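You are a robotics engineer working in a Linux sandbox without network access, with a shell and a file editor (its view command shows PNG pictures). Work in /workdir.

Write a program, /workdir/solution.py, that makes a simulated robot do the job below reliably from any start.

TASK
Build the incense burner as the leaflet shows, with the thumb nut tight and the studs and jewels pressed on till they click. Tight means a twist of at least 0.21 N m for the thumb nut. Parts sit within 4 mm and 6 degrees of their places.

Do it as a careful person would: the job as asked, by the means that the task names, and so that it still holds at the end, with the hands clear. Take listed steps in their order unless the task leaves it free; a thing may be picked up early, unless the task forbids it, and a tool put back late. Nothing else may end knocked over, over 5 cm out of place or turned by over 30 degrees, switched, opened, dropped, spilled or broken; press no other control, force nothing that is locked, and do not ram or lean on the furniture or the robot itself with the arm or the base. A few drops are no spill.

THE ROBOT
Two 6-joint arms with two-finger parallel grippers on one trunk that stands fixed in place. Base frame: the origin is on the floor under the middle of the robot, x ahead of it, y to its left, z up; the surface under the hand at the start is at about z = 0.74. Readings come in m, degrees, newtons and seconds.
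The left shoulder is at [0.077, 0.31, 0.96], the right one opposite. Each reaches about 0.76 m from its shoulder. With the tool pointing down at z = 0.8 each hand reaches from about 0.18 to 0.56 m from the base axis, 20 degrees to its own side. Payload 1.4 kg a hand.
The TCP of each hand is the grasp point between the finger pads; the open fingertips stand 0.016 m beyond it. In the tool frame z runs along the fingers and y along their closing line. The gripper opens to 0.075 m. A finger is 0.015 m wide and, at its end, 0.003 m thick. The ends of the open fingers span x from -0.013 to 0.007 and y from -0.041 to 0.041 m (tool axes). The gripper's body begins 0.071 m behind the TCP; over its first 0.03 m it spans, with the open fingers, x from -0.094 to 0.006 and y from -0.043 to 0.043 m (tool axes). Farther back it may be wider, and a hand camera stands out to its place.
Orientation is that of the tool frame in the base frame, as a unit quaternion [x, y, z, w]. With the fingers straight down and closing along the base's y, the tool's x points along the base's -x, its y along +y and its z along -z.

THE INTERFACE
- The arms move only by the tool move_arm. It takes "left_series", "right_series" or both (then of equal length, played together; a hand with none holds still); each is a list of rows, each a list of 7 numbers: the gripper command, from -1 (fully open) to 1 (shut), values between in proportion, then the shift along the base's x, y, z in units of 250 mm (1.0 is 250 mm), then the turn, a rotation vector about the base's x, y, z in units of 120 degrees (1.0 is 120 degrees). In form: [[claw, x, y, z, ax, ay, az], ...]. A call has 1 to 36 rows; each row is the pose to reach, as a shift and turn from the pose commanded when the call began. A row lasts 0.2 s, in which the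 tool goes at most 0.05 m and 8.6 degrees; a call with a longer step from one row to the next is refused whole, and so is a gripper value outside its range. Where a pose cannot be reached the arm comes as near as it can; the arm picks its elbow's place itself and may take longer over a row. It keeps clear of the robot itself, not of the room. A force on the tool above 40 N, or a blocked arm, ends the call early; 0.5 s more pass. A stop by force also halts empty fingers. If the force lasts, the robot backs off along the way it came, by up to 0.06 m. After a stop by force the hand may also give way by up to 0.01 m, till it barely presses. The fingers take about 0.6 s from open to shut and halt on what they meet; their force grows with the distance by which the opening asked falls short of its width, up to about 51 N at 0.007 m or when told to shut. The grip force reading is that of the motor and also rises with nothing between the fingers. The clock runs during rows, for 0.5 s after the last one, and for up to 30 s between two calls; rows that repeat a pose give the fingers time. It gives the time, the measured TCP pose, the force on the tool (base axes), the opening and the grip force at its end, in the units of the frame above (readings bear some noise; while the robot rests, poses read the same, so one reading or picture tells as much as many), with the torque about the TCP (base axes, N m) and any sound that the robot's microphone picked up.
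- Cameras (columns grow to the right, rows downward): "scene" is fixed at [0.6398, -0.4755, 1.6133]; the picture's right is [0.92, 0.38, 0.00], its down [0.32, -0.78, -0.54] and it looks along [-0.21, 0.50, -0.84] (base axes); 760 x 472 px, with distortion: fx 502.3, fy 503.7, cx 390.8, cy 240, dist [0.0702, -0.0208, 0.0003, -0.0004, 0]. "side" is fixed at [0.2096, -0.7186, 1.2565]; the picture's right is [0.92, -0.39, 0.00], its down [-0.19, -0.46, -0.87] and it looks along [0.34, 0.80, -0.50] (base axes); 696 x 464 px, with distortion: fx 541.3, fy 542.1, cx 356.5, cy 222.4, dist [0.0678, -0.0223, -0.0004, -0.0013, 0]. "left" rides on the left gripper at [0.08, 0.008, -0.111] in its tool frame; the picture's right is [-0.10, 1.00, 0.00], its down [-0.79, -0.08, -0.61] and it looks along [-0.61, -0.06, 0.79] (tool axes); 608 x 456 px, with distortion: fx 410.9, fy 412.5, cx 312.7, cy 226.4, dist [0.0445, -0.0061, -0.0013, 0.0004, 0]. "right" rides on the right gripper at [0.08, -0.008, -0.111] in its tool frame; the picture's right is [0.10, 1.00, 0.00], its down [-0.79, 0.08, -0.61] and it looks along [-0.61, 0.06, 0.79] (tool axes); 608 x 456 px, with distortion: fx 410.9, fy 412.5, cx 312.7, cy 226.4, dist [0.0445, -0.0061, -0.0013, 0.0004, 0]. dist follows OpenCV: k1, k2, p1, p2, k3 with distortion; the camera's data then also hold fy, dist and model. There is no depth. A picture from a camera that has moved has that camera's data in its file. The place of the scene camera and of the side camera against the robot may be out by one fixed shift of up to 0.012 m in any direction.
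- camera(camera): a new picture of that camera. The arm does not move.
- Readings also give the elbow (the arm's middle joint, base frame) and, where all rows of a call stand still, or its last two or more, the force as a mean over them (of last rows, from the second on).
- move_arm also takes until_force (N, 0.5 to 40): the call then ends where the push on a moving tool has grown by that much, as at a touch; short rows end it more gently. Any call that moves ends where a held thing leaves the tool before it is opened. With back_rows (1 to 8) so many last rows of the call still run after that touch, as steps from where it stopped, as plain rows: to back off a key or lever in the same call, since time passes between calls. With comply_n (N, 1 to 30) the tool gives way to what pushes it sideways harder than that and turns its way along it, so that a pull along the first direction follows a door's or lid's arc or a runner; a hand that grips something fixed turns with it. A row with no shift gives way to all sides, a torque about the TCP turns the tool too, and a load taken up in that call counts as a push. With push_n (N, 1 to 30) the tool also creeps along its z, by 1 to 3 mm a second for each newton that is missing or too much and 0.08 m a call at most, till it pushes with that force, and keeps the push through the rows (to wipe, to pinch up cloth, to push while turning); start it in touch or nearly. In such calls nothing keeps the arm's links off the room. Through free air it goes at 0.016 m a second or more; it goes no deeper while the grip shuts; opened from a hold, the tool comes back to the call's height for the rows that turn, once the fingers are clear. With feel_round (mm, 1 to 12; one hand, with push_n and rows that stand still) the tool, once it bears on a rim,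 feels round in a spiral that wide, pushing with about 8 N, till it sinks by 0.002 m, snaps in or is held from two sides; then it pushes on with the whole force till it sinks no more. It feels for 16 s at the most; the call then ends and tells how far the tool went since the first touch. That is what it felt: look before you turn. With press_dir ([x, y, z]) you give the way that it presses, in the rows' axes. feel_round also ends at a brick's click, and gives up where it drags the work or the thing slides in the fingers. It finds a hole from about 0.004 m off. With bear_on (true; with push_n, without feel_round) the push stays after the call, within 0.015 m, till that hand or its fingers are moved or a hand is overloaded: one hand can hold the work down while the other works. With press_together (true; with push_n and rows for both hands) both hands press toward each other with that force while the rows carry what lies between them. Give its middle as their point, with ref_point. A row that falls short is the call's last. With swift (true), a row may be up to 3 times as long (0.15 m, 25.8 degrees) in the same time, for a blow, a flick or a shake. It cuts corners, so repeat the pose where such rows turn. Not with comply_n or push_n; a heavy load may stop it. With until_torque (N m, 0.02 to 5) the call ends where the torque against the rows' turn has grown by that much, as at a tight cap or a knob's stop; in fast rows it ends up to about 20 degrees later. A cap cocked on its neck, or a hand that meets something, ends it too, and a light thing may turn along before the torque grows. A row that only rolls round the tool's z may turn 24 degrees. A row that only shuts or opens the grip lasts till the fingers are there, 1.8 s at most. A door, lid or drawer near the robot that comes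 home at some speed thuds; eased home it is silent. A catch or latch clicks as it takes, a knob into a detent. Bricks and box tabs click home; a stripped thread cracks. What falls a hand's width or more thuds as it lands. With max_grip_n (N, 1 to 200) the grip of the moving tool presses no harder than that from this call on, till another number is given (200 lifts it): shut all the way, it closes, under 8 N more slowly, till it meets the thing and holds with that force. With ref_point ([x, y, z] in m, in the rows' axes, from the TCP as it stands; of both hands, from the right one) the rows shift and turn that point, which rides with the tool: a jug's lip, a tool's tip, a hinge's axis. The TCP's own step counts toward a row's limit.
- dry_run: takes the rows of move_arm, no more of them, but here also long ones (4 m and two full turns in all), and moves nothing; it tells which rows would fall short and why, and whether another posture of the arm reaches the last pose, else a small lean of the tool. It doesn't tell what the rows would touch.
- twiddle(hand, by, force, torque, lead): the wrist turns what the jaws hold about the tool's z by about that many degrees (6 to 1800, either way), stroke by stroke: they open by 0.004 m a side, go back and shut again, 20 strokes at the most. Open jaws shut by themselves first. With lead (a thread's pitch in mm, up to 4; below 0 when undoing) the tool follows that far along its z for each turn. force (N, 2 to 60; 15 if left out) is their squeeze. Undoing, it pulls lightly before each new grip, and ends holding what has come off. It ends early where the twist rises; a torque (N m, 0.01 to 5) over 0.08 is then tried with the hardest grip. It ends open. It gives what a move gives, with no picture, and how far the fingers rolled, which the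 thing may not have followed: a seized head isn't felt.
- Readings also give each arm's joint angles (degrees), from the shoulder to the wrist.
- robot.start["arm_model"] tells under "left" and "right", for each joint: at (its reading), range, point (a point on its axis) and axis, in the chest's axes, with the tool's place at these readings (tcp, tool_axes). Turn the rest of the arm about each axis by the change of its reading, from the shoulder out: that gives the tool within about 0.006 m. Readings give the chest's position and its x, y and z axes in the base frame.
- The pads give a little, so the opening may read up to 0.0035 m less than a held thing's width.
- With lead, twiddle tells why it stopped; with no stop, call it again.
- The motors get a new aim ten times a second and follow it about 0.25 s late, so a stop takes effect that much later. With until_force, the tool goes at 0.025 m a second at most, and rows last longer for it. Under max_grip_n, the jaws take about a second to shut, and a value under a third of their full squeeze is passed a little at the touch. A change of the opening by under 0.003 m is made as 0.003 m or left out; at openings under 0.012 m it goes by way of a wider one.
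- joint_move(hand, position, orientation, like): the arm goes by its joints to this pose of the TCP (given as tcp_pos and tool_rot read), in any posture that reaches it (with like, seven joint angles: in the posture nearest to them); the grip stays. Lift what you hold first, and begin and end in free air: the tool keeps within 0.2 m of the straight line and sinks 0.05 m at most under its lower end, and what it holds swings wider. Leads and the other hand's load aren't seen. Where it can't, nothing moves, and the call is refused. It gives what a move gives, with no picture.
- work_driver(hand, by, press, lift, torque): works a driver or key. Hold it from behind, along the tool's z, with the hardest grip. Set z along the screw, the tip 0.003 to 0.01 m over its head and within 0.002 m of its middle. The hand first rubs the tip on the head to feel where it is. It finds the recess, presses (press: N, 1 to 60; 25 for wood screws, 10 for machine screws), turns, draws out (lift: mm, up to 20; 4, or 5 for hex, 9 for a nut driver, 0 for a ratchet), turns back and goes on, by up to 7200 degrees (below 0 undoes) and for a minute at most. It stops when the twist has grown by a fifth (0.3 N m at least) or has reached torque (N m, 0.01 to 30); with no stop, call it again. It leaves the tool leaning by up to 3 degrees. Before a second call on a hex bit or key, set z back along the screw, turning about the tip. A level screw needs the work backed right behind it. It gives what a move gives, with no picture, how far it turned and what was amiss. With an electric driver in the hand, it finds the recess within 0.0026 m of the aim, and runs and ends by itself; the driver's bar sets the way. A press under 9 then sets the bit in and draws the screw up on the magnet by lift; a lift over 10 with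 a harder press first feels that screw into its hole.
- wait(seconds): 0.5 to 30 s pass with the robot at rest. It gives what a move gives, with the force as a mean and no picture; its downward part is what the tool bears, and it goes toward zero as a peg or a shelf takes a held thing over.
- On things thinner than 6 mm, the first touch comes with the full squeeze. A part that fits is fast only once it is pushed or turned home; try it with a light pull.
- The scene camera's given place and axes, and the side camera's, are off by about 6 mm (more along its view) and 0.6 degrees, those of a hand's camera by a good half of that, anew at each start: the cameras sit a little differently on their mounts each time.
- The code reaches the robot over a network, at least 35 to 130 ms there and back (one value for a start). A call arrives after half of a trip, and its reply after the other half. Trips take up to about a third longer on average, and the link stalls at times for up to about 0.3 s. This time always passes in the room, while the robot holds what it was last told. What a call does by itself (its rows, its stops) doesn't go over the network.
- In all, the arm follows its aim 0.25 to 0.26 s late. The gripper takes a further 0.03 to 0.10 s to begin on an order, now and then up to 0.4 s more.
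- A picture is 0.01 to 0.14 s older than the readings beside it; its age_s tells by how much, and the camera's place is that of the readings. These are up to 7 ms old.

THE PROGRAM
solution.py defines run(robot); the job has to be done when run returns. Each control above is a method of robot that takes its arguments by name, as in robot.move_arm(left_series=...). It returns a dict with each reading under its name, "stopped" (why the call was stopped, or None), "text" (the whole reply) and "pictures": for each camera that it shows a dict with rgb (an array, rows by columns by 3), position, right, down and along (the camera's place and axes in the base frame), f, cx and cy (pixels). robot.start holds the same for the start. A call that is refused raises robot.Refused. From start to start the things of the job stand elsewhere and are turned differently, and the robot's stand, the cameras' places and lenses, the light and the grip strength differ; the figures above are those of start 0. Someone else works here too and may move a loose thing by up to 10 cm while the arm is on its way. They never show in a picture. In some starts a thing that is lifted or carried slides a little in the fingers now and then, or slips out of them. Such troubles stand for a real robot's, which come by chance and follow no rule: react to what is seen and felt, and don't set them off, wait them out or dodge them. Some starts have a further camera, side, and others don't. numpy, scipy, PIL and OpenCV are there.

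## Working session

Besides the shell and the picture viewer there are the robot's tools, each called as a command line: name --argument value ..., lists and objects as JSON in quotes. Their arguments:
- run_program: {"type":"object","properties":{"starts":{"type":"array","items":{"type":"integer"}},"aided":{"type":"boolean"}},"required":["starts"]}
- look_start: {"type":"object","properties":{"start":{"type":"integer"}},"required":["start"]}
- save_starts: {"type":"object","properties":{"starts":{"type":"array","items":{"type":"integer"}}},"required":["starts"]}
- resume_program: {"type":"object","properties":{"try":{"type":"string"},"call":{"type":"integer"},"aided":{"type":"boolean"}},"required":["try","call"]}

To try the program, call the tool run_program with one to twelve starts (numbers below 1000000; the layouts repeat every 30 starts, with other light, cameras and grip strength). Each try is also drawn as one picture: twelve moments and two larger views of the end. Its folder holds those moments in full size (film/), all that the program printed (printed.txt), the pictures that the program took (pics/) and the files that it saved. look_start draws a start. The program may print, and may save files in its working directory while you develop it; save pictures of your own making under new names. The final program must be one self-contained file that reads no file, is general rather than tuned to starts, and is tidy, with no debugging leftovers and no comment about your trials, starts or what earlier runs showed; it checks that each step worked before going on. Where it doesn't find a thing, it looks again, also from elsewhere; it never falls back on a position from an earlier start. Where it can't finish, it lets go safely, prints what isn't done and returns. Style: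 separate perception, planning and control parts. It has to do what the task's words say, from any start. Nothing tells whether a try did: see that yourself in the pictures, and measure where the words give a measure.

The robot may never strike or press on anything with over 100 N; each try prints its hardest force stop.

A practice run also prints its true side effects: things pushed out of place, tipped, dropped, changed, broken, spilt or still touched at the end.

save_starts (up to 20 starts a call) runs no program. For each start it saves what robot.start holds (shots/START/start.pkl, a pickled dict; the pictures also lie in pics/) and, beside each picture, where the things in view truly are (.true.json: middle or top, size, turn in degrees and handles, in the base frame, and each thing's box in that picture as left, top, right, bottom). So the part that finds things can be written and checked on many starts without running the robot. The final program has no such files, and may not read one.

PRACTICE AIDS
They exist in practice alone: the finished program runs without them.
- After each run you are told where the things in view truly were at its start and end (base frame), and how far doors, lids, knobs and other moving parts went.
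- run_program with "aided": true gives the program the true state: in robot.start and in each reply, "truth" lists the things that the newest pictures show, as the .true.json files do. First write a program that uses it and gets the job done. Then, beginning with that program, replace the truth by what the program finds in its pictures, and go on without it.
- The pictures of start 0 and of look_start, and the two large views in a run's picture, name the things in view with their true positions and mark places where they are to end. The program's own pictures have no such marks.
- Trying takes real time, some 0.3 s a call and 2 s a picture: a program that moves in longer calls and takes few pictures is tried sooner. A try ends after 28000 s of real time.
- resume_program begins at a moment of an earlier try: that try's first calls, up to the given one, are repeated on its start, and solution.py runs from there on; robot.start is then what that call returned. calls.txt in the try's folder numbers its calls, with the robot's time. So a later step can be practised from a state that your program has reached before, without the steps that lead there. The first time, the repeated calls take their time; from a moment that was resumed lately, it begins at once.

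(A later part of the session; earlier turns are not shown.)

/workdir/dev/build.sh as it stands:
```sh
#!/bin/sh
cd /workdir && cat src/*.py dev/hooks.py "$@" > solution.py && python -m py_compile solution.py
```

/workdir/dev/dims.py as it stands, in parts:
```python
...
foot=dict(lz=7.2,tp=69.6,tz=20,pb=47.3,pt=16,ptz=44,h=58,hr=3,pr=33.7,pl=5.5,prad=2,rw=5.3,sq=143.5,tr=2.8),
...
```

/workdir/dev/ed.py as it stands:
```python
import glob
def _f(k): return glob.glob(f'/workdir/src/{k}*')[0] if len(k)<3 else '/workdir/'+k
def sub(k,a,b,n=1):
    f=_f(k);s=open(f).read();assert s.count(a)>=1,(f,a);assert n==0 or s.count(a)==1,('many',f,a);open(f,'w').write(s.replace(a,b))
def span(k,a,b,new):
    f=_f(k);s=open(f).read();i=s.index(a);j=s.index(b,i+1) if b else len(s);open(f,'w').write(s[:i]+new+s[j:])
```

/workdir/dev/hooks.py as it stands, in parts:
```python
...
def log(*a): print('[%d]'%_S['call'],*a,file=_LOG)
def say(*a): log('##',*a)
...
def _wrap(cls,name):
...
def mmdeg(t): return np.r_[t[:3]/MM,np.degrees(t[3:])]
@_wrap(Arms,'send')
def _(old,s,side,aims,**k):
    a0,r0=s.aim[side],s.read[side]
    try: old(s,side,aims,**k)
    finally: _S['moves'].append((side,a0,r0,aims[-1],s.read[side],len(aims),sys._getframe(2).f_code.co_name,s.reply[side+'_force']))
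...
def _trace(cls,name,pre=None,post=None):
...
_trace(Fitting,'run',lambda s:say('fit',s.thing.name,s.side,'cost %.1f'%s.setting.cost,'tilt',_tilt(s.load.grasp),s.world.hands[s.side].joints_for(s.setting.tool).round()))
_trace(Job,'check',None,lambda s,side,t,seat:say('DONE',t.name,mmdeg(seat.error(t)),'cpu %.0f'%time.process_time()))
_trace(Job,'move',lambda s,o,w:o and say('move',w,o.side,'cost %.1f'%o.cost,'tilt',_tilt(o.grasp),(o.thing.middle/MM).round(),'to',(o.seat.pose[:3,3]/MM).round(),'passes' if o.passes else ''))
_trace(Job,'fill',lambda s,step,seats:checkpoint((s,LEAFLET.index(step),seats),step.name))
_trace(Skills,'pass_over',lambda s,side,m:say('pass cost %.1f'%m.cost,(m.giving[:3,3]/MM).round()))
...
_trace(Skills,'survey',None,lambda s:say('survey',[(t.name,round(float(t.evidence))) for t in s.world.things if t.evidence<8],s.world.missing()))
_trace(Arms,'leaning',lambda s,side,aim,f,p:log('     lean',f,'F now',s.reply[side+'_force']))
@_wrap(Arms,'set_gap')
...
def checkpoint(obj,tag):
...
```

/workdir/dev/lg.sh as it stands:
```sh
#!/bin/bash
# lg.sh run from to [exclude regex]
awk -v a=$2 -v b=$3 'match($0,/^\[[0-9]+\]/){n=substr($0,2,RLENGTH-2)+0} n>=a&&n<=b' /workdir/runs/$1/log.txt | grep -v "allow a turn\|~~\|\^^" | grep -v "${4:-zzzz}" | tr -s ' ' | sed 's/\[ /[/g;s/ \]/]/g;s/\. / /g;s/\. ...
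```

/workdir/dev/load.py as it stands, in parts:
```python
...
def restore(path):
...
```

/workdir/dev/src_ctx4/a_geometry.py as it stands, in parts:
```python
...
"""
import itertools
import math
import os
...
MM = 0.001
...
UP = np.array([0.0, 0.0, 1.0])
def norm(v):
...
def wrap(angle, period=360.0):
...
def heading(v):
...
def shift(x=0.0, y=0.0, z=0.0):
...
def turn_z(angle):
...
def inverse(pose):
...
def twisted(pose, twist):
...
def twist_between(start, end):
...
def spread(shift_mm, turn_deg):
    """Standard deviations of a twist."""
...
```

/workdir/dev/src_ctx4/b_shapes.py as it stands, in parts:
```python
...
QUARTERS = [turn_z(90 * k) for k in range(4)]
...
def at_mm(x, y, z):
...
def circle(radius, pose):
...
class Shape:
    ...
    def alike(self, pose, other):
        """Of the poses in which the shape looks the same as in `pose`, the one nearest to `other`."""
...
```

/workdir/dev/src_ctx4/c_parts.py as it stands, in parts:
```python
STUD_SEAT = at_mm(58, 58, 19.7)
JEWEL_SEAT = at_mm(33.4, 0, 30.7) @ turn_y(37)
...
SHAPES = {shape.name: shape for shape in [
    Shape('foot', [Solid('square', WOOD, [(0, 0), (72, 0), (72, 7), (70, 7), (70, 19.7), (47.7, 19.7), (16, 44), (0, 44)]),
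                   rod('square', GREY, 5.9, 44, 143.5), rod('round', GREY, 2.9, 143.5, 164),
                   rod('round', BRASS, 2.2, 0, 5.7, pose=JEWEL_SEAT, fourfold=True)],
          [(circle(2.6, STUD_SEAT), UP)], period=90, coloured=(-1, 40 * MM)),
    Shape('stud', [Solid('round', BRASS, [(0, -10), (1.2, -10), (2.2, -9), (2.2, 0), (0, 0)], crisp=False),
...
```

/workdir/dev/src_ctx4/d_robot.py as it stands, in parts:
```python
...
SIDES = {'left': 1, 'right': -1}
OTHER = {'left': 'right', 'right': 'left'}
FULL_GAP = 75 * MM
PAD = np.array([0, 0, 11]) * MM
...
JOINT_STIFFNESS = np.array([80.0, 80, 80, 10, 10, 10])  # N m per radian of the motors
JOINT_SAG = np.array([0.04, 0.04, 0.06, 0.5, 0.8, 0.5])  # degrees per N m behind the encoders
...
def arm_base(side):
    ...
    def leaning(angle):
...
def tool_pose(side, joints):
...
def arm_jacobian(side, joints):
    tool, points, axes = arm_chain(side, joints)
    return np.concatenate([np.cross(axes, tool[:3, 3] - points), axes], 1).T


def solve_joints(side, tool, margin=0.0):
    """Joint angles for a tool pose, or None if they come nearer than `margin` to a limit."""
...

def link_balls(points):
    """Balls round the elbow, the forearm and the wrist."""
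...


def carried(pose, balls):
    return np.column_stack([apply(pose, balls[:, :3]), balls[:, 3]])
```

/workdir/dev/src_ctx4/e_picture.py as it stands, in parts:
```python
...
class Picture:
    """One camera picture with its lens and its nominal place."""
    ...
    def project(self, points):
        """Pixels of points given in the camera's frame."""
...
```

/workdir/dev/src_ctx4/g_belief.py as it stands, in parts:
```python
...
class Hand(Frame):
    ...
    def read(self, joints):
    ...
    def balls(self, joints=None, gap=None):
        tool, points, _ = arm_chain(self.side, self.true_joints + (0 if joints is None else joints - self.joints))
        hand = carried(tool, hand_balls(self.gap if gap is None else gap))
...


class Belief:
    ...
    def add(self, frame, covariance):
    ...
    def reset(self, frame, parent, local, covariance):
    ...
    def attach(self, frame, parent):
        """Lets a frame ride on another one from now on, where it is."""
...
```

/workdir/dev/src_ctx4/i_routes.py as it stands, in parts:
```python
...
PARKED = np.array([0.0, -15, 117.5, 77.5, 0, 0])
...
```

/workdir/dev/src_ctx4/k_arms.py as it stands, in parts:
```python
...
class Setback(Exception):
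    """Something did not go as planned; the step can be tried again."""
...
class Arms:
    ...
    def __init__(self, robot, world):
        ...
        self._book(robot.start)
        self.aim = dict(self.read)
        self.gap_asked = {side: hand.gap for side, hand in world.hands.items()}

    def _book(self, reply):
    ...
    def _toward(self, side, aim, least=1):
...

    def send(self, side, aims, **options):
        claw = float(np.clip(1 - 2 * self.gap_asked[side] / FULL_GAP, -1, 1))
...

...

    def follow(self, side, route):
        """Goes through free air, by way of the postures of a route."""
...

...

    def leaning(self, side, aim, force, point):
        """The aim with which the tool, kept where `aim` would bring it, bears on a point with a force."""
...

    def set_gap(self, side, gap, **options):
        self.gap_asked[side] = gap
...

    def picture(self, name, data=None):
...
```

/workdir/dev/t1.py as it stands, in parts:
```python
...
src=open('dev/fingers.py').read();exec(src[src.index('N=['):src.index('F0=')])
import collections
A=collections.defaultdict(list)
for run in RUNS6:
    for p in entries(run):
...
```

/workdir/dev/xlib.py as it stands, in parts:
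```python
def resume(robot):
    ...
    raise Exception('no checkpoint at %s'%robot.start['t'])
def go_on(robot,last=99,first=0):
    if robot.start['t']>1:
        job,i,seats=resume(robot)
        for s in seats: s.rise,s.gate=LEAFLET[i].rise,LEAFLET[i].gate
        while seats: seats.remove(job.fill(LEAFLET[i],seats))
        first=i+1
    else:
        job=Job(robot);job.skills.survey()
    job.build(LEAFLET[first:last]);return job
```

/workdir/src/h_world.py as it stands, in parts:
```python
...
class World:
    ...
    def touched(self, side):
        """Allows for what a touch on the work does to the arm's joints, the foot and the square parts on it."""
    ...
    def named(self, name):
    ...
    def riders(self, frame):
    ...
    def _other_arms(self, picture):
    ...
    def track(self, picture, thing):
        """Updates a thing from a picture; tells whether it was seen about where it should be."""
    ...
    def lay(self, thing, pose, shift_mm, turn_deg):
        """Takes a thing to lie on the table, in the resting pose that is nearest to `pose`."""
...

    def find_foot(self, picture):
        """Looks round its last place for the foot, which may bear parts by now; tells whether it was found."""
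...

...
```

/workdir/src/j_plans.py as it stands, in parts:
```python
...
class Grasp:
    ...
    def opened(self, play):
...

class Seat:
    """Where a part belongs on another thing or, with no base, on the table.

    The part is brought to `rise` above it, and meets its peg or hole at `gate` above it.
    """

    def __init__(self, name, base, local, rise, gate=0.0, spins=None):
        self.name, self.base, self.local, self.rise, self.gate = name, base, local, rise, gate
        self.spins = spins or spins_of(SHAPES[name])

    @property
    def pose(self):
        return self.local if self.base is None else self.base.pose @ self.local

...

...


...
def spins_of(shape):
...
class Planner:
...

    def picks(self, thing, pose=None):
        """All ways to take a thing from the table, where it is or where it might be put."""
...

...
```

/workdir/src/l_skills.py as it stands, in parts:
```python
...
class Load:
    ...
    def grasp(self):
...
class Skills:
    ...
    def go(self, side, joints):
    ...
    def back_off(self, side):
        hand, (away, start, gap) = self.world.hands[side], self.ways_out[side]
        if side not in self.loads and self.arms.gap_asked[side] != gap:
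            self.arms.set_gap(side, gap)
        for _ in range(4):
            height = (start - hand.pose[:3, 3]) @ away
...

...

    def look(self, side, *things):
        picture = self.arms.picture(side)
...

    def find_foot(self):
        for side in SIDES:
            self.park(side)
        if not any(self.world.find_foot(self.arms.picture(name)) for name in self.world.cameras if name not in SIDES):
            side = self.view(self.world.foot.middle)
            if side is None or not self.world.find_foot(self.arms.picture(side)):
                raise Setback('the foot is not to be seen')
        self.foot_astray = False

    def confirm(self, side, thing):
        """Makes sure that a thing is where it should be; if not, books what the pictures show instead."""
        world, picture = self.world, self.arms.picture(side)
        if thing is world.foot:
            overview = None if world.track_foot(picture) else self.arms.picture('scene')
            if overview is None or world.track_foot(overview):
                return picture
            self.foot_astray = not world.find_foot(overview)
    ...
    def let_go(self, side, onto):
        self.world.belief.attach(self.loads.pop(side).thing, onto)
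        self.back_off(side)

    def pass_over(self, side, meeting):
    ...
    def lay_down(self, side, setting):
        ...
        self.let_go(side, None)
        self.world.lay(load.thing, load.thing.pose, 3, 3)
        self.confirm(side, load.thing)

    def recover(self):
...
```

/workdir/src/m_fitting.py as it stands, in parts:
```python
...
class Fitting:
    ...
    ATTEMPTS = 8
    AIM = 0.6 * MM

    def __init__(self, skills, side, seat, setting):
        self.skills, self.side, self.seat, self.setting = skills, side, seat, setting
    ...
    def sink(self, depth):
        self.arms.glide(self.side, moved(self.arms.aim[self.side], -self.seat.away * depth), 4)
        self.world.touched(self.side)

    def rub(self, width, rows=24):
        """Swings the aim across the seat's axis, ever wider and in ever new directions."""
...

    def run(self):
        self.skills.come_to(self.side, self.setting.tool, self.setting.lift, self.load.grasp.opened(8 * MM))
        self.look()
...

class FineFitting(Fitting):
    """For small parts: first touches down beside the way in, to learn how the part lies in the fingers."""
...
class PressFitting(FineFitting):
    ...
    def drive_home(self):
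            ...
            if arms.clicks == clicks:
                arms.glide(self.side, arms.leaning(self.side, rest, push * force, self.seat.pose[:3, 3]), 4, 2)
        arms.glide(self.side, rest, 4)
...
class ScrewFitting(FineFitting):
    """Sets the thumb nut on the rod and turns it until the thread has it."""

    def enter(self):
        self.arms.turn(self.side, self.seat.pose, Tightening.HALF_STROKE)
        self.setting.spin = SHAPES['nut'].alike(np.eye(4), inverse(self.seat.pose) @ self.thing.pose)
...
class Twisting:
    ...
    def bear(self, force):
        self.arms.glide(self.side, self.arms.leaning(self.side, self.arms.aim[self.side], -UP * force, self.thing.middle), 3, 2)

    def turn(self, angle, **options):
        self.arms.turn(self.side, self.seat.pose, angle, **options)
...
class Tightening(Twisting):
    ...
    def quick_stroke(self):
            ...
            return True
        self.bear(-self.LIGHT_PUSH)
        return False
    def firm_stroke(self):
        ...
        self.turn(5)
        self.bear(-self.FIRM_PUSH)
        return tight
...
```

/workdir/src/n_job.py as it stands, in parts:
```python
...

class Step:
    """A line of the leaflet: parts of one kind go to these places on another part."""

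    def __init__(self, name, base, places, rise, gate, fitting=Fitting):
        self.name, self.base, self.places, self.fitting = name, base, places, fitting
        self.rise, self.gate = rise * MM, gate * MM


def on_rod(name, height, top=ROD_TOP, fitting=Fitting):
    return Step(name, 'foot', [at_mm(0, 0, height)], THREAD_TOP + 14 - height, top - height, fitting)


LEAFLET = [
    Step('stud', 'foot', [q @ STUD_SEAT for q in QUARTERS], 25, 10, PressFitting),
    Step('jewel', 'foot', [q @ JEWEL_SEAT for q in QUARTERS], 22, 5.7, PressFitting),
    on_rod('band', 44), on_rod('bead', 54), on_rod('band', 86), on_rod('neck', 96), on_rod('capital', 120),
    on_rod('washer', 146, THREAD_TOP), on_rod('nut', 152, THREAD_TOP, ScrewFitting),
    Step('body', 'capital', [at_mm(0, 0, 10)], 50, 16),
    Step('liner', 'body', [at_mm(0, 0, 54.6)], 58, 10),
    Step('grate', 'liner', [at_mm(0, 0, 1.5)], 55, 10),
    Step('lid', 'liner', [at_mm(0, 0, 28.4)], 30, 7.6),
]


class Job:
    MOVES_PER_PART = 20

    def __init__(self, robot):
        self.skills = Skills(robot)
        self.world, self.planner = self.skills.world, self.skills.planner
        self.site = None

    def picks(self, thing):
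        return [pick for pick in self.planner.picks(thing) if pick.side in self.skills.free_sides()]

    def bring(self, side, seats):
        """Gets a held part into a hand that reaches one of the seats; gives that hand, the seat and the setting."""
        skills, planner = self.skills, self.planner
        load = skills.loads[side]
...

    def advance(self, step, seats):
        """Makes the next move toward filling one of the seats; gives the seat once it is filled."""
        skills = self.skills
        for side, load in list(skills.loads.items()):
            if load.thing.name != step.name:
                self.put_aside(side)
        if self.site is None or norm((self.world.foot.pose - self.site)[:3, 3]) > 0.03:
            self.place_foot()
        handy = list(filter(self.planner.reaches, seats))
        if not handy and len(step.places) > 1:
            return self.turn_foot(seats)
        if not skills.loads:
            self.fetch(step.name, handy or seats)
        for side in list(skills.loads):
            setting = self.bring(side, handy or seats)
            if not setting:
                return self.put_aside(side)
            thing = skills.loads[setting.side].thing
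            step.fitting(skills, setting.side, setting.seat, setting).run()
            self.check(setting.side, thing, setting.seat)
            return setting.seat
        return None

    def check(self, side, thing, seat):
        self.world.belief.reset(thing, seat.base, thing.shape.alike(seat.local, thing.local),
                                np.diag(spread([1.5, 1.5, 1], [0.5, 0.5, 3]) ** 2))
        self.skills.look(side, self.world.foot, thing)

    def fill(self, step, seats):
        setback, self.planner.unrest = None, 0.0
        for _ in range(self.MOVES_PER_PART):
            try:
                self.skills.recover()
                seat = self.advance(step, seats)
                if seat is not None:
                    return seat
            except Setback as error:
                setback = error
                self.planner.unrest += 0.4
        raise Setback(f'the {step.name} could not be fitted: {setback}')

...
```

```bash
cd /workdir/dev && cat > /tmp/p2.py <<'E'
from ed import *
# ---- arms
sub('k','''        self.aim = dict(self.read)
''','''        self.aim, self.commanded = dict(self.read), dict(self.read)
        self.push = {side: np.zeros(3) for side in SIDES}
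''')
span('k','    def send(self','    def follow','''    def _leaning(self, side, aim, force):
        """The command with which the pads, kept where `aim` would bring them, push with a force."""
        joints = solve_joints(side, aim, -20)
        if joints is None or not force.any():
            return aim
        torques = arm_jacobian(side, joints).T @ np.concatenate([force, np.cross(aim[:3, :3] @ PAD, force)])
        return tool_pose(side, joints + np.degrees(torques / JOINT_STIFFNESS) + JOINT_SAG * torques)

    def send(self, side, aims, pushes=None, **options):
        claw = float(np.clip(1 - 2 * self.gap_asked[side] / FULL_GAP, -1, 1))
        stages = list(zip(aims, [self.push[side]] * len(aims) if pushes is None else pushes))
        for first in range(0, len(stages), self.ROWS):
            chunk = stages[first:first + self.ROWS]
            commands = [self._leaning(side, *stage) for stage in chunk]
            rows = [[claw] + (twist_between(self.commanded[side], pose) / spread(250, 120)).tolist() for pose in commands]
            try:
                self._book(self.robot.move_arm(**{f'{side}_series': rows}, **options))
            except self.robot.Refused as refusal:
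                raise Setback(f'a move was refused ({refusal})') from refusal
            self.commanded[side], (self.aim[side], self.push[side]) = commands[-1], chunk[-1]
            if self.reply['stopped'] or 'out of reach' in self.reply['text']:
                self._start_afresh(side)
                raise Setback(f'the {side} arm was stopped ({self.reply["stopped"] or "out of reach"})')

    def _start_afresh(self, side):
        self.aim[side] = self.commanded[side] = self.read[side]
        self.push[side] = np.zeros(3)

    def glide(self, side, aim, rows=1):
        aims = self._toward(side, aim, rows)
        self.send(side, aims + aims[-1:])

    def bear(self, side, force, aim=None):
        """Eases the push of the pads on what they touch up or down to a force."""
        twist = twist_between(self.aim[side], self.aim[side] if aim is None else aim)
        shares = (0.2, 0.4, 0.6, 0.8, 1, 1, 1)
        self.send(side, [twisted(self.aim[side], u * twist) for u in shares],
                  [self.push[side] * (1 - u) + force * u for u in shares])

''')
span('k','    def leaning(self','    def set_gap','')
sub('l','''        hand, (away, start, gap) = self.world.hands[side], self.ways_out[side]
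''','''        hand, (away, start, gap) = self.world.hands[side], self.ways_out[side]
        if self.arms.push[side].any():
            self.arms.bear(side, np.zeros(3))
''')
sub('l','''    def look(self, side, *things):''','''    def inspect(self, side, thing):
        """Makes sure that a part which was let go on the work is there, if need be from other sides."""
        for attempt in range(3):
            if side is not None and self.world.track(self.confirm(side, self.world.foot), thing):
                return
            self.planner.unrest += attempt
            side = self.view(thing.middle) if attempt < 2 else None
        self.world.fallen.add(thing.name)
        self.lose(thing)
        raise Setback(f'the {thing.name} is not on its seat')

    def look(self, side, *things):''')
# ---- seat
span('j','class Seat:','    @property\n    def pose','''class Seat:
    """Where a part belongs on another thing or, with no base, on the table.

    The part is brought to `rise` above it, meets its peg or hole at `gate` above it,
    and has `play` to either side once it is on.
    """

    def __init__(self, name, base, local, rise, gate=0.0, play=0.0, spins=None):
        self.name, self.base, self.local, self.rise, self.gate, self.play = name, base, local, rise, gate, play
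        self.spins = spins or spins_of(SHAPES[name])

''')
# ---- fitting
sub('m','''    AIM = 0.6 * MM
''','''    AIM = 0.6 * MM
    REST_HEIGHT = 0.0
''')
span('m','    def run(self):\n        self.skills.come_to','class FineFitting','''    def book_rest(self):
        """Takes the part to have dropped square onto its seat from where it was let go."""
        seat, thing = self.seat, self.thing
        error = seat.error(thing)
        x, y = np.clip(error[:2], -seat.play, seat.play)
        rest = thing.shape.alike(seat.local @ shift(x, y, self.REST_HEIGHT) @ turn_z(math.degrees(error[5])), thing.local)
        across = min(seat.play / MM / 2, 1.5)
        sigmas = spread([across, across, 0.4 + 0.2 * self.REST_HEIGHT / MM], [0.4, 0.4, 2.5])
        self.world.belief.reset(thing, seat.base, rest, np.diag(sigmas ** 2))

    def run(self):
        self.skills.come_to(self.side, self.setting.tool, self.setting.lift, self.load.grasp.opened(8 * MM))
        self.look()
        self.enter()
        self.drive_home()
        self.skills.let_go(self.side, self.seat.base)
        self.book_rest()
        self.world.touched(self.side)
        self.skills.back_off(self.side)
        self.skills.inspect(self.side, self.thing)


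''')
sub('l','''        self.world.belief.attach(self.loads.pop(side).thing, onto)
        self.back_off(side)
''','''        self.world.belief.attach(self.loads.pop(side).thing, onto)
''')
sub('l','''        self.world.lay(load.thing, load.thing.pose, 3, 3)
''','''        self.world.lay(load.thing, load.thing.pose, 3, 3)
        self.back_off(side)
''')
span('m','''                arms.glide(self.side, arms.leaning(''','''        self.world.touched(self.side)
        self.look()
        if arms.clicks''','''                arms.bear(self.side, push * force, rest)
        arms.bear(self.side, np.zeros(3))
''')
sub('m','''    """Sets the thumb nut on the rod and turns it until the thread has it."""
''','''    """Sets the thumb nut on the rod and turns it until the thread has it."""

    REST_HEIGHT = 5.5 * MM
''')
span('m','        self.arms.glide(self.side, self.arms.leaning(','    def turn(self, angle','''        self.arms.bear(self.side, -UP * force)

''')
sub('m','self.bear(-self.LIGHT_PUSH)','self.bear(0)')
sub('m','self.bear(-self.FIRM_PUSH)','self.bear(0)',0)
# ---- job
span('n','class Step:','    def picks','''class Step:
    """A line of the leaflet: parts of one kind go to these places on another part. Lengths are millimetres."""

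    def __init__(self, name, base, places, rise, gate, play, fitting=Fitting):
        self.name, self.base, self.places, self.fitting = name, base, places, fitting
        self.measures = rise * MM, gate * MM, play * MM

    def seats(self, world):
        return [Seat(self.name, world.named(self.base)[0], place, *self.measures) for place in self.places]


def on_rod(name, height, top=ROD_TOP, fitting=Fitting):
    return Step(name, 'foot', [at_mm(0, 0, height)], THREAD_TOP + 14 - height, top - height, 0.5, fitting)


CAPITAL, NUT = on_rod('capital', 119.7), on_rod('nut', 151.7, THREAD_TOP, ScrewFitting)
LEAFLET = [
    Step('stud', 'foot', [q @ STUD_SEAT for q in QUARTERS], 25, 10, 0.3, PressFitting),
    Step('jewel', 'foot', [q @ JEWEL_SEAT for q in QUARTERS], 22, 5.7, 0.3, PressFitting),
    on_rod('band', 44), on_rod('bead', 54), on_rod('band', 86), on_rod('neck', 96), CAPITAL,
    on_rod('washer', 145.7, THREAD_TOP), NUT,
    Step('body', 'capital', [at_mm(0, 0, 10)], 50, 16, 1.2),
    Step('liner', 'body', [at_mm(0, 0, 54.6)], 58, 10, 5.5),
    Step('grate', 'liner', [at_mm(0, 0, 1.5)], 55, 10, 3.6),
    Step('lid', 'liner', [at_mm(0, 0, 28.4)], 30, 7.6, 2.2),
]


class Job:
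    MOVES_PER_CHORE = 20
    MOST_ASKEW = math.radians(2.7)

    def __init__(self, robot):
        self.skills = Skills(robot)
        self.world, self.planner = self.skills.world, self.skills.planner
        self.site, self.nut_tight = None, False

''')
span('n','    def advance(self',None,'''    def advance(self, step, seats):
        """Makes the next move toward filling one of the seats."""
        skills = self.skills
        for side, load in list(skills.loads.items()):
            if load.thing.name != step.name:
                self.put_aside(side)
        if self.site is None or (step.base == 'foot' and norm((self.world.foot.pose - self.site)[:3, 3]) > 0.03):
            self.place_foot()
        handy = list(filter(self.planner.reaches, seats))
        if not handy and len(step.places) > 1:
            return self.turn_foot(seats)
        if not skills.loads:
            self.fetch(step.name, handy or seats)
        for side in list(skills.loads):
            setting = self.bring(side, handy or seats)
            if not setting:
                return self.put_aside(side)
            step.fitting(skills, setting.side, setting.seat, setting).run()
        return None

    def occupant(self, seat):
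        return next((thing for thing in self.world.named(seat.name)
                     if thing.parent is seat.base and norm(seat.error(thing)[:3]) < 15 * MM), None)

    def tighten(self, seat):
        Tightening(self.skills, self.occupant(seat), seat).run()
        self.nut_tight = True

    def square_up(self, seat):
        Squaring(self.skills, self.occupant(seat), seat).run()

    def chores(self):
        """Yields what is still to be done, in the leaflet's order: words for it, a method and its arguments."""
        for step in LEAFLET:
            seats = step.seats(self.world)
            empty = [seat for seat in seats if self.occupant(seat) is None]
            if empty:
                yield f'fit {len(empty)} more {step.name}', self.advance, (step, empty)
            if step is NUT:
                if not self.nut_tight:
                    yield 'tighten the nut', self.tighten, seats
                seat, = CAPITAL.seats(self.world)
                capital = self.occupant(seat)
                if abs(seat.error(capital)[5]) > self.MOST_ASKEW and self.world.riders(capital) == [capital]:
                    yield 'square up the capital', self.square_up, [seat]

    def build(self):
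        """Works through the chores; after a setback it clears up and goes about the chore another way."""
        moves = collections.Counter()
        while True:
            words = next(self.chores(), [None])[0]
            if words is None:
                return
            moves[words] += 1
            self.planner.unrest = 0.4 * (moves[words] - 1)
            try:
                self.skills.recover()
                for _, method, arguments in itertools.islice(self.chores(), 1):
                    method(*arguments)
            except Setback as setback:
                self.last_setback = setback
            if moves[words] >= self.MOVES_PER_CHORE:
                raise Setback(f'could not {words}')

''')
sub('a','import itertools\n','import collections\nimport itertools\n')
# ---- hooks
sub('dev/hooks.py',"_trace(Job,'check',None,lambda s,side,t,seat:say('DONE',t.name,mmdeg(seat.error(t)),'cpu %.0f'%time.process_time()))","_trace(Fitting,'run',None,lambda s:say('DONE',s.thing.name,mmdeg(s.seat.error(s.thing)),'cpu %.0f'%time.process_time()))")
sub('dev/hooks.py',"_trace(Job,'fill',lambda s,step,seats:checkpoint((s,LEAFLET.index(step),seats),step.name))","""_trace(Job,'advance',lambda s,step,seats:checkpoint((s,),step.name))
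_trace(Job,'tighten',lambda s,seat:checkpoint((s,),'screw'))
_trace(Job,'square_up',lambda s,seat:checkpoint((s,),'square'))
_trace(Arms,'turn',None,lambda s,side,ax,ang,**k: log('      turn %.0f'%ang,'torque',s.reply[side+'_wrist_torque'][2],'F',s.reply[side+'_force'],'roll %.0f'%s.world.hands[side].joints[5]))
_trace(Twisting,'look',None,lambda s:log('   foot',(s.world.foot.pose[:2,3]/MM).round(),'%.1f cap %.1f'%(heading(s.world.foot.pose[:3,0]),wrap(heading(s.world.named('capital')[0].local[:3,0]),90)),s.thing.name,mmdeg(s.seat.error(s.thing))))
_trace(Tightening,'run',lambda s:say('tighten',s.side),lambda s:say('TIGHT',mmdeg(s.seat.error(s.thing))))
_trace(Squaring,'run',lambda s:say('square',s.side,'%.1f'%s.askew),lambda s:say('SQUARED %.1f'%s.askew))""")
sub('dev/hooks.py',"_trace(Arms,'leaning',lambda s,side,aim,f,p:log('     lean',f,'F now',s.reply[side+'_force']))","_trace(Arms,'bear',None,lambda s,side,f,*a:log('     lean',f,'F',s.reply[side+'_force']))")
span('dev/xlib.py','def go_on',None,'''def go_on(robot,last=99,first=0):
    LEAFLET[:]=LEAFLET[first:last]
    if robot.start['t']>1:
        job=resume(robot)[0];A=job.skills.arms
        if not hasattr(A,'push'): A.push={s:np.zeros(3) for s in SIDES};A.commanded=dict(A.aim);job.nut_tight=True
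    else:
        job=Job(robot);job.skills.survey()
    job.build();return job
''')
E
PYTHONPATH=. python /tmp/p2.py && cat > x6.py <<'E'
Job.MOVES_PER_CHORE=4
@_wrap(Job,'square_up')
def _(old,s,seat):
    old(s,seat)
    if not hasattr(s,'again'):
        s.again=1;s.nut_tight=False;n=s.world.named('nut')[0];st=NUT.seats(s.world)[0]
        s.world.belief.reset(n,st.base,st.local,np.diag(spread(.3,.3)**2))
def experiment(robot):
    go_on(robot,99,2)
E
cd .. && dev/build.sh dev/xlib.py dev/x6.py
```

```text
(no output)
```

resume_program --try "019_start44" --call 432

```text
start 44: the program ran to its end; ended at 680 s after 0 calls; force stops 0; side effects: none; picture: runs/020_start44/film.png
truly, at the start (base frame, m): burner foot middle [0.5, 0.068, 0.822], turned -90.0 degrees; brass band middle [0.549, 0.289, 0.745], turned -155.0 degrees; turned bead middle [0.319, 0.404, 0.756], turned 169.0 degrees; brass band middle [0.417, 0.266, 0.745], turned 1.0 degrees; flared neck middle [0.359, 0.162, 0.752], turned 53.0 degrees; square capital middle [0.499, 0.47, 0.753], turned 12.0 degrees; thick washer middle [0.489, 0.205, 0.743], turned -5.0 degrees; burner body middle [0.608, -0.087, 0.79], turned -84.0 degrees; brass liner middle [0.503, -0.324, 0.758], turned 79.0 degrees; iron grate middle [0.636, -0.22, 0.75], turned -148.0 degrees; pierced lid middle [0.488, -0.092, 0.766], turned -95.0 degrees; thumb nut middle [0.518, 0.378, 0.747], turned 53.0 degrees; brass corner stud middle [0.469, -0.209, 0.749], turned -178.0 degrees; red jewel middle [0.388, -0.015, 0.746], turned -27.0 degrees; brass corner stud middle [0.653, 0.092, 0.749], turned 51.0 degrees; red jewel middle [0.606, 0.073, 0.746], turned -5.0 degrees
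truly, at the end (base frame, m): burner foot middle [0.314, 0.138, 0.822], turned -90.0 degrees; square capital middle [0.314, 0.138, 0.872], turned -6.0 degrees; thick washer middle [0.314, 0.138, 0.888], turned -54.0 degrees; burner body middle [0.608, -0.087, 0.79], turned -84.0 degrees; brass liner middle [0.503, -0.324, 0.758], turned 79.0 degrees; iron grate middle [0.636, -0.22, 0.75], turned -148.0 degrees; pierced lid middle [0.488, -0.092, 0.766], turned -95.0 degrees; thumb nut middle [0.314, 0.138, 0.899], turned -48.0 degrees; brass corner stud middle [0.469, -0.209, 0.749], turned -178.0 degrees; red jewel middle [0.388, -0.015, 0.746], turned -27.0 degrees; brass corner stud middle [0.653, 0.092, 0.749], turned 51.0 degrees; red jewel middle [0.606, 0.073, 0.746], turned -5.0 degrees; brass corner stud middle [0.528, -0.174, 0.749], turned -38.0 degrees; red jewel middle [0.312, -0.029, 0.746], turned -13.0 degrees; brass corner stud middle [0.303, -0.159, 0.749], turned -36.0 degrees; red jewel middle [0.402, -0.279, 0.746], turned 161.0 degrees
crashed
```

```bash
cd /workdir; tail -8 runs/020_start44/log.txt
```

```text
    self.skills.recover()
    ~~~~~~~~~~~~~~~~~~~^^
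  File "solution.py", line 2149, in recover
    if self.foot_astray:
       ^^^^^^^^^^^^^^^^
AttributeError: 'Skills' object has no attribute 'foot_astray'

[432] cpu 1
```

```bash
cd /workdir && sed -i '1i Skills.foot_astray=False' dev/x6.py && dev/build.sh dev/xlib.py dev/x6.py; python -m pyflakes src/*.py 2>&1 | head -3; cat src/*.py > /tmp/all.py; python -m pyflakes /tmp/all.py
```

```text
python3.13: No module named pyflakes
python3.13: No module named pyflakes
```

resume_program --try "019_start44" --call 432

```text
start 44: the program ran to its end; ended at 700 s after 17 calls; force stops 0; side effects: none; picture: runs/021_start44/film.png
truly, at the start (base frame, m): burner foot middle [0.5, 0.068, 0.822], turned -90.0 degrees; brass band middle [0.549, 0.289, 0.745], turned -155.0 degrees; turned bead middle [0.319, 0.404, 0.756], turned 169.0 degrees; brass band middle [0.417, 0.266, 0.745], turned 1.0 degrees; flared neck middle [0.359, 0.162, 0.752], turned 53.0 degrees; square capital middle [0.499, 0.47, 0.753], turned 12.0 degrees; thick washer middle [0.489, 0.205, 0.743], turned -5.0 degrees; burner body middle [0.608, -0.087, 0.79], turned -84.0 degrees; brass liner middle [0.503, -0.324, 0.758], turned 79.0 degrees; iron grate middle [0.636, -0.22, 0.75], turned -148.0 degrees; pierced lid middle [0.488, -0.092, 0.766], turned -95.0 degrees; thumb nut middle [0.518, 0.378, 0.747], turned 53.0 degrees; brass corner stud middle [0.469, -0.209, 0.749], turned -178.0 degrees; red jewel middle [0.388, -0.015, 0.746], turned -27.0 degrees; brass corner stud middle [0.653, 0.092, 0.749], turned 51.0 degrees; red jewel middle [0.606, 0.073, 0.746], turned -5.0 degrees
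truly, at the end (base frame, m): burner foot middle [0.314, 0.138, 0.822], turned -90.0 degrees; square capital middle [0.314, 0.138, 0.872], turned -6.0 degrees; thick washer middle [0.314, 0.138, 0.888], turned -54.0 degrees; burner body middle [0.608, -0.087, 0.79], turned -84.0 degrees; brass liner middle [0.503, -0.324, 0.758], turned 79.0 degrees; iron grate middle [0.636, -0.22, 0.75], turned -148.0 degrees; pierced lid middle [0.488, -0.092, 0.766], turned -95.0 degrees; thumb nut middle [0.314, 0.138, 0.899], turned -48.0 degrees; brass corner stud middle [0.469, -0.209, 0.749], turned -178.0 degrees; red jewel middle [0.388, -0.015, 0.746], turned -27.0 degrees; brass corner stud middle [0.653, 0.092, 0.749], turned 51.0 degrees; red jewel middle [0.606, 0.073, 0.746], turned -5.0 degrees; brass corner stud middle [0.528, -0.174, 0.749], turned -38.0 degrees; red jewel middle [0.312, -0.029, 0.746], turned -13.0 degrees; brass corner stud middle [0.303, -0.159, 0.749], turned -36.0 degrees; red jewel middle [0.402, -0.279, 0.746], turned 161.0 degrees
crashed
```

```bash
cd /workdir; N=110 W=130 dev/lg.sh 021_start44 0 999 "  fit\|nudge\|hover"
```

```text
[432] resumed /workdir/runs/019_start44/cp/0432_tight_t679.6.pkl
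[432] ## square left -4.8
[434] ## SETBACK the foot is not where it was
[439] ## SETBACK the foot is not to be seen
[444] ## SETBACK the foot is not to be seen
[449] ## SETBACK the foot is not to be seen
[449] ## SETBACK could not square up the capital
[449] Traceback (most recent call last):
 File "solution.py", line 2703, in run
 try: experiment(_Robot(robot))
 File "solution.py", line 2734, in experiment
 go_on(robot,99,2)
 File "solution.py", line 2724, in go_on
 job.build();return job
 File "solution.py", line 2605, in build
 raise Setback(f'could not {words}')
<run_path>.Setback: could not square up the capital

[449] cpu 3
```

```bash
cd /workdir && N=14 W=130 dev/lg.sh 021_start44 0 439; python dev/v.py 3 021s44:434_foot,436_foot,439_foot,436,439
```

```text
[432] resumed /workdir/runs/019_start44/cp/0432_tight_t679.6.pkl
[432] ## square left -4.8
[433] fit left foot n150 sup 0.33 surprise 2.6 [0.4 0.9 2.1 0.2 -0.5 -6.6]
[433] fit left foot n150 sup 0.34 surprise 1.7 [0.5 0.8 2.6 -0.1 -0.8 -6.6]
[433] fit left capital n107 sup 0.27 surprise 1.7 [-0.4 2.2 -2.1 1 -0.5 -2.5]
[434] fit scene foot n254 sup 0.29 surprise 5.1 [-15.1 -0.5 0.1 -0 0 -0.5]
[434] fit scene foot n258 sup 0.38 surprise 4.5 [-15.4 21.1 0.1 -0 0 -0.4]
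[434] fit scene capital n206 sup 0.19 surprise 1.2 [0.1 1.4 0.1 0 0 -4.3]
[434] fit scene foot n251 sup 0.50 surprise 0.8 [-3.7 7.3 -0 -0 0 0.5]
[434] fit scene foot n254 sup 0.31 surprise 3.4 [-28.3 13.1 0 -0 0 -13.5]
[434] ## SETBACK the foot is not where it was
[436] fit scene foot n250 sup 0.54 surprise 0.9 [-3.9 7.8 -0 -0 0 0.4]
[439] fit left foot n267 sup 0.27 surprise 2.1 [12.7 -8.8 3.8 -0.5 -0.2 9.3]
[439] fit left foot n109 sup 0.40 surprise 3.0 [-28 -0.1 -0.7 0.2 0.2 -15.1]
```

View /workdir/dev/v.png

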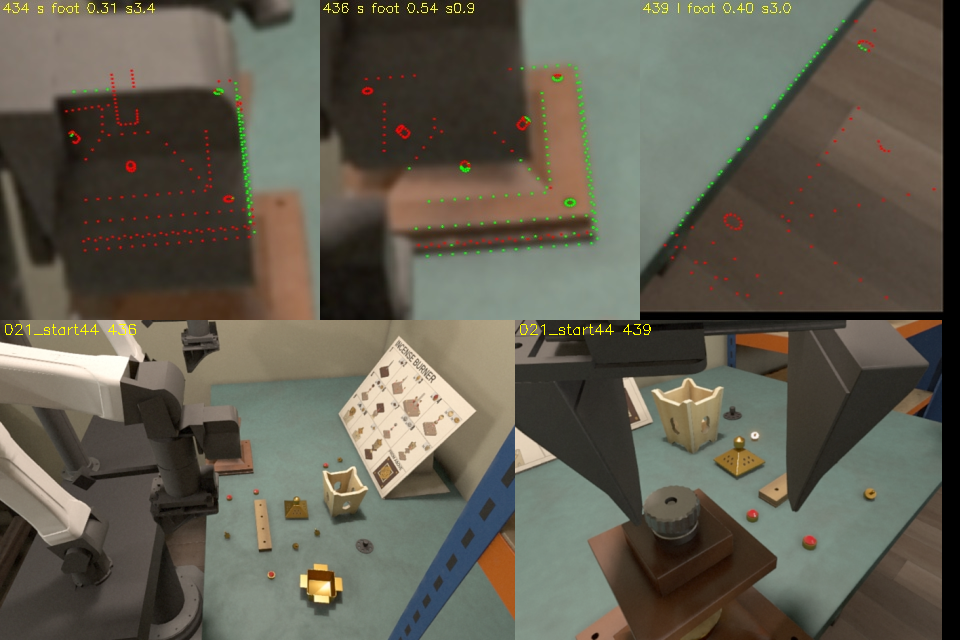

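```bash
cd /workdir/dev && cat > /tmp/p3.py <<'E'
from ed import *
span('d','def link_balls','def carried','''def link_balls(points, axes):
    """Balls round the elbow, the forearm, the wrist and the motor that stands out from it."""
    centres = np.concatenate([np.linspace(points[2], points[3], 6), np.linspace(points[3], points[4], 3)[1:],
                              [points[4] + 0.055 * axes[4]]])
    return np.column_stack([centres, np.full(len(centres), 0.045)])


''')
sub('g','tool, points, _ = arm_chain','tool, points, axes = arm_chain')
sub('g','link_balls(points)','link_balls(points, axes)')
span('l','    def find_foot(self','    def confirm','''    def find_foot(self):
        """Looks for the foot from above with each hand in turn, and with the fixed cameras."""
        world = self.world
        fixed = [name for name in world.cameras if name not in SIDES]
        for side, turn in itertools.product(SIDES, (0, 25, -25)):
            self.park(OTHER[side])
            if side not in self.loads:
                self.arms.gap_asked[side] = 5 * MM if turn else FULL_GAP
            toward = np.clip(heading(world.foot.middle - arm_base(side)), -50, 50)
            self.go(side, PARKED + [toward, 0, 0, 0, 0, turn])
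            if any(world.find_foot(self.arms.picture(name)) for name in [side] + fixed):
                self.foot_astray = False
                return
        raise Setback('the foot is not to be seen')

''')
E
PYTHONPATH=. python /tmp/p3.py; cd ..; cat > dev/t13.py <<'E'
exec(open('/workdir/dev/load.py').read())
import json
job=restore('/workdir/runs/019_start44/cp/0432*')[0];w=job.world
ims=[]
for f in [sorted(glob.glob('runs/021_start44/pics/*scene.png'))[-4]]:
    print(f);d=pickle.load(open('shots/14/start.pkl','rb'))['pictures']['scene'];j=json.load(open(f[:-3]+'json')) if os.path.exists(f[:-3]+'json') else {}
    print(j.keys());d={**d,**j,'rgb':cv2.imread(f)[...,::-1]};p=Picture('scene',d);im=cv2.imread(f)
    for *c,r in carried(inverse(w.cameras['scene'].pose),w._other_arms(p)):
        u=p.project(np.array(c));cv2.circle(im,(int(u[0]),int(u[1])),int(p.focal[0]*r/c[2]),(0,255,0),1)
    cv2.imwrite('dev/v.png',cv2.resize(im[:330,:450],None,fx=1.5,fy=1.5))
print(tool_pose('left',PARKED))
E
python dev/t13.py
```

```text
runs/021_start44/pics/486_scene.png
dict_keys(['position', 'right', 'down', 'along', 'f', 'cx', 'cy', 'fy', 'dist', 'model', 'age_s'])
[[-1.    0.    0.    0.22]
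 [ 0.    1.    0.    0.3 ]
 [-0.    0.   -1.    0.98]
 [ 0.    0.    0.    1.  ]]
```

View /workdir/dev/v.png

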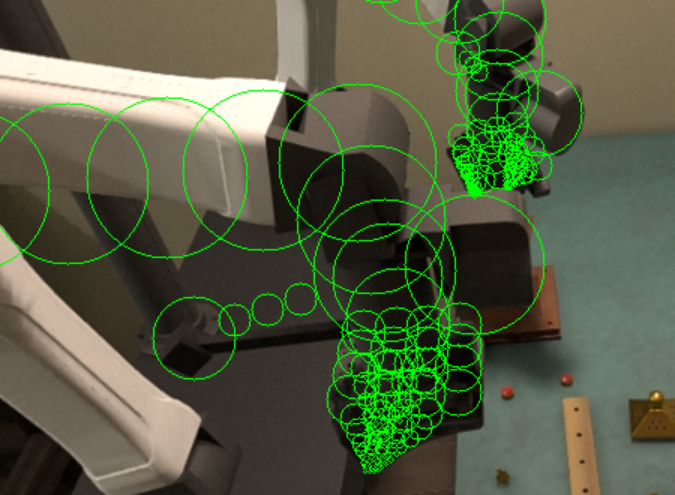

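```bash
cd /workdir && dev/build.sh dev/xlib.py dev/x6.py
```

```text
(no output)
```

resume_program --try "019_start44" --call 432

```text
start 44: the program ran to its end; ended at 689 s after 8 calls; force stops 0; side effects: bu capital is still touched; picture: runs/022_start44/film.png
truly, at the start (base frame, m): burner foot middle [0.5, 0.068, 0.822], turned -90.0 degrees; brass band middle [0.549, 0.289, 0.745], turned -155.0 degrees; turned bead middle [0.319, 0.404, 0.756], turned 169.0 degrees; brass band middle [0.417, 0.266, 0.745], turned 1.0 degrees; flared neck middle [0.359, 0.162, 0.752], turned 53.0 degrees; square capital middle [0.499, 0.47, 0.753], turned 12.0 degrees; thick washer middle [0.489, 0.205, 0.743], turned -5.0 degrees; burner body middle [0.608, -0.087, 0.79], turned -84.0 degrees; brass liner middle [0.503, -0.324, 0.758], turned 79.0 degrees; iron grate middle [0.636, -0.22, 0.75], turned -148.0 degrees; pierced lid middle [0.488, -0.092, 0.766], turned -95.0 degrees; thumb nut middle [0.518, 0.378, 0.747], turned 53.0 degrees; brass corner stud middle [0.469, -0.209, 0.749], turned -178.0 degrees; red jewel middle [0.388, -0.015, 0.746], turned -27.0 degrees; brass corner stud middle [0.653, 0.092, 0.749], turned 51.0 degrees; red jewel middle [0.606, 0.073, 0.746], turned -5.0 degrees
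truly, at the end (base frame, m): burner foot middle [0.314, 0.138, 0.822], turned -90.0 degrees; square capital middle [0.314, 0.138, 0.872], turned -6.0 degrees; thick washer middle [0.314, 0.137, 0.888], turned -54.0 degrees; burner body middle [0.608, -0.087, 0.79], turned -84.0 degrees; brass liner middle [0.503, -0.324, 0.758], turned 79.0 degrees; iron grate middle [0.636, -0.22, 0.75], turned -148.0 degrees; pierced lid middle [0.488, -0.092, 0.766], turned -95.0 degrees; thumb nut middle [0.314, 0.138, 0.899], turned -48.0 degrees; brass corner stud middle [0.469, -0.209, 0.749], turned -178.0 degrees; red jewel middle [0.388, -0.015, 0.746], turned -27.0 degrees; brass corner stud middle [0.653, 0.092, 0.749], turned 51.0 degrees; red jewel middle [0.606, 0.073, 0.746], turned -5.0 degrees; brass corner stud middle [0.528, -0.174, 0.749], turned -38.0 degrees; red jewel middle [0.312, -0.029, 0.746], turned -13.0 degrees; brass corner stud middle [0.303, -0.159, 0.749], turned -36.0 degrees; red jewel middle [0.402, -0.279, 0.746], turned 161.0 degrees
crashed
```

```bash
cd /workdir; N=130 W=130 dev/lg.sh 022_start44 0 999 "  fit\|nudge\|hover"
```

```text
[432] resumed /workdir/runs/019_start44/cp/0432_tight_t679.6.pkl
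[432] ## square left -4.8
[434] foot [313 129] 0.5 cap -4.8 capital [-0.3 -0.7 -0.5 -0.1 0.2 -4.8]
[440] gap l 0.0 -> 46.4 58.3
[440] Traceback (most recent call last):
 File "solution.py", line 2710, in run
 try: experiment(_Robot(robot))
 File "solution.py", line 2741, in experiment
 go_on(robot,99,2)
 File "solution.py", line 2731, in go_on
 job.build();return job
 File "solution.py", line 2608, in build
 method(*arguments)
 File "solution.py", line 2637, in <lambda>
 old=getattr(cls,name);setattr(cls,name,lambda s,*a,**k:f(old,s,*a,**k))
 File "solution.py", line 2736, in _
 old(s,seat)
 File "solution.py", line 2637, in <lambda>
 old=getattr(cls,name);setattr(cls,name,lambda s,*a,**k:f(old,s,*a,**k))
 File "solution.py", line 2655, in _
 r=old(s,*a,**k)
 File "solution.py", line 2579, in square_up
 Squaring(self.skills, self.occupant(seat), seat).run()
 File "solution.py", line 2637, in <lambda>
 old=getattr(cls,name);setattr(cls,name,lambda s,*a,**k:f(old,s,*a,**k))
 File "solution.py", line 2655, in _
 r=old(s,*a,**k)
 File "solution.py", line 2421, in run
 self.bear(self.FIRM_PUSH)
 File "solution.py", line 2332, in bear
 self.arms.bear(self.side, -UP * force)
 File "solution.py", line 2637, in <lambda>
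 old=getattr(cls,name);setattr(cls,name,lambda s,*a,**k:f(old,s,*a,**k))
 File "solution.py", line 2655, in _
 r=old(s,*a,**k)
 File "solution.py", line 1861, in bear
 self.send(side, [twisted(self.aim[side], u * twist) for u in shares],
 [self.push[side] * (1 - u) + force * u for u in shares])
 File "solution.py", line 2637, in <lambda>
 old=getattr(cls,name);setattr(cls,name,lambda s,*a,**k:f(old,s,*a,**k))
TypeError: _() takes 4 positional arguments but 5 were given

[440] cpu 1
```

```bash
cd /workdir && sed -i 's/^def _(old,s,side,aims,\*\*k):/def _(old,s,side,aims,*a,**k):/; s/try: old(s,side,aims,\*\*k)/try: old(s,side,aims,*a,**k)/' dev/hooks.py && sed -i 's/except Exception: log(traceback.format_exc());print(.crashed.)/except Exception: log("## CRASH",*[l.strip()[:90] for l in traceback.format_exc().splitlines() if not any(x in l for x in ("old","lambda",", in _","~~","^^"))][-5:],sep=" | ");print("crashed")/' dev/hooks.py && tail -4 dev/hooks.py && dev/build.sh dev/xlib.py dev/x6.py; cat dev/t8.py
```

```text
def run(robot):
    try: experiment(_Robot(robot))
    except Exception: log("## CRASH",*[l.strip()[:90] for l in traceback.format_exc().splitlines() if not any(x in l for x in ("old","lambda",", in _","~~","^^"))][-5:],sep=" | ");print("crashed")
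    log('cpu %.0f'%time.process_time());pickle.dump(_S['moves'],open('moves.pkl','wb'))
exec(open('dev/load.py').read())
STEPS=([('stud','foot',q@STUD_SEAT,25) for q in QUARTERS]+[('jewel','foot',q@JEWEL_SEAT,22) for q in QUARTERS]
 +[(n,'foot',at_mm(0,0,h),178-h) for n,h in (('band',44),('bead',54),('band',86),('neck',96),('capital',120),('washer',146),('nut',152),('body',130))]
 +[('liner','body',at_mm(0,0,54.6),58),('grate','liner',at_mm(0,0,1.5),55),('lid','liner',at_mm(0,0,28.4),30)])
def tl(g): return round(math.degrees(math.atan2(g.tool[:3,0]@g.away,-g.tool[:3,2]@g.away))*-1)
def show(o): return '%s%.1f/%s%d'%('P' if o.passes else '',o.cost,o.side[0],tl(o.grasp)) if o else '--'
for run in RUNS6[int(sys.argv[1])::2]:
    w=pickle.load(open(f'dev/world_{run}.pkl','rb'));r=Room(w);P=Planner(w,r);t0=time.time()
    for t in w.things: t.shape=SHAPES[t.name]
    for h in SIDES: w.read_arm(h,PARKED,.03)
    foot=w.named('foot')[0];s=P.site(foot);out=[run,s.pose[:2,3],'%.1f'%s.cost]
    for t in s.in_the_way:
        pk=P.picks(t);o=cheapest(P.carry(pk,st) for st in P.table_seats(t,P.free_spots(t,[cheapest(pk).side],[Thing(foot.shape,s.pose)],3)))
        out+=['clear',t.name,show(o),o.seat.pose[:2,3]];t.local=o.seat.pose
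    out+=['foot',show(P.carry(P.picks(foot),Seat('foot',None,s.pose,HOVER)))];foot.local=s.pose
    for n,b,L,rise in STEPS:
        T=[t for t in w.named(n) if t.parent is None]
        if not T or not w.named(b): out+=[n,'none'];continue
        seat=Seat(n,w.named(b)[0],L,rise*MM);t=T[0];pk=P.picks(t);o=P.straight(pk,seat);out+=['|',n,show(o)]
        if o.cost>8: out+=['pick',show(cheapest(pk)),'relay',show(P.relay(t,pk,seat))]
        t.parent,t.local=seat.base,L
    print(*out,'%.0fs'%(time.time()-t0),flush=True)
```

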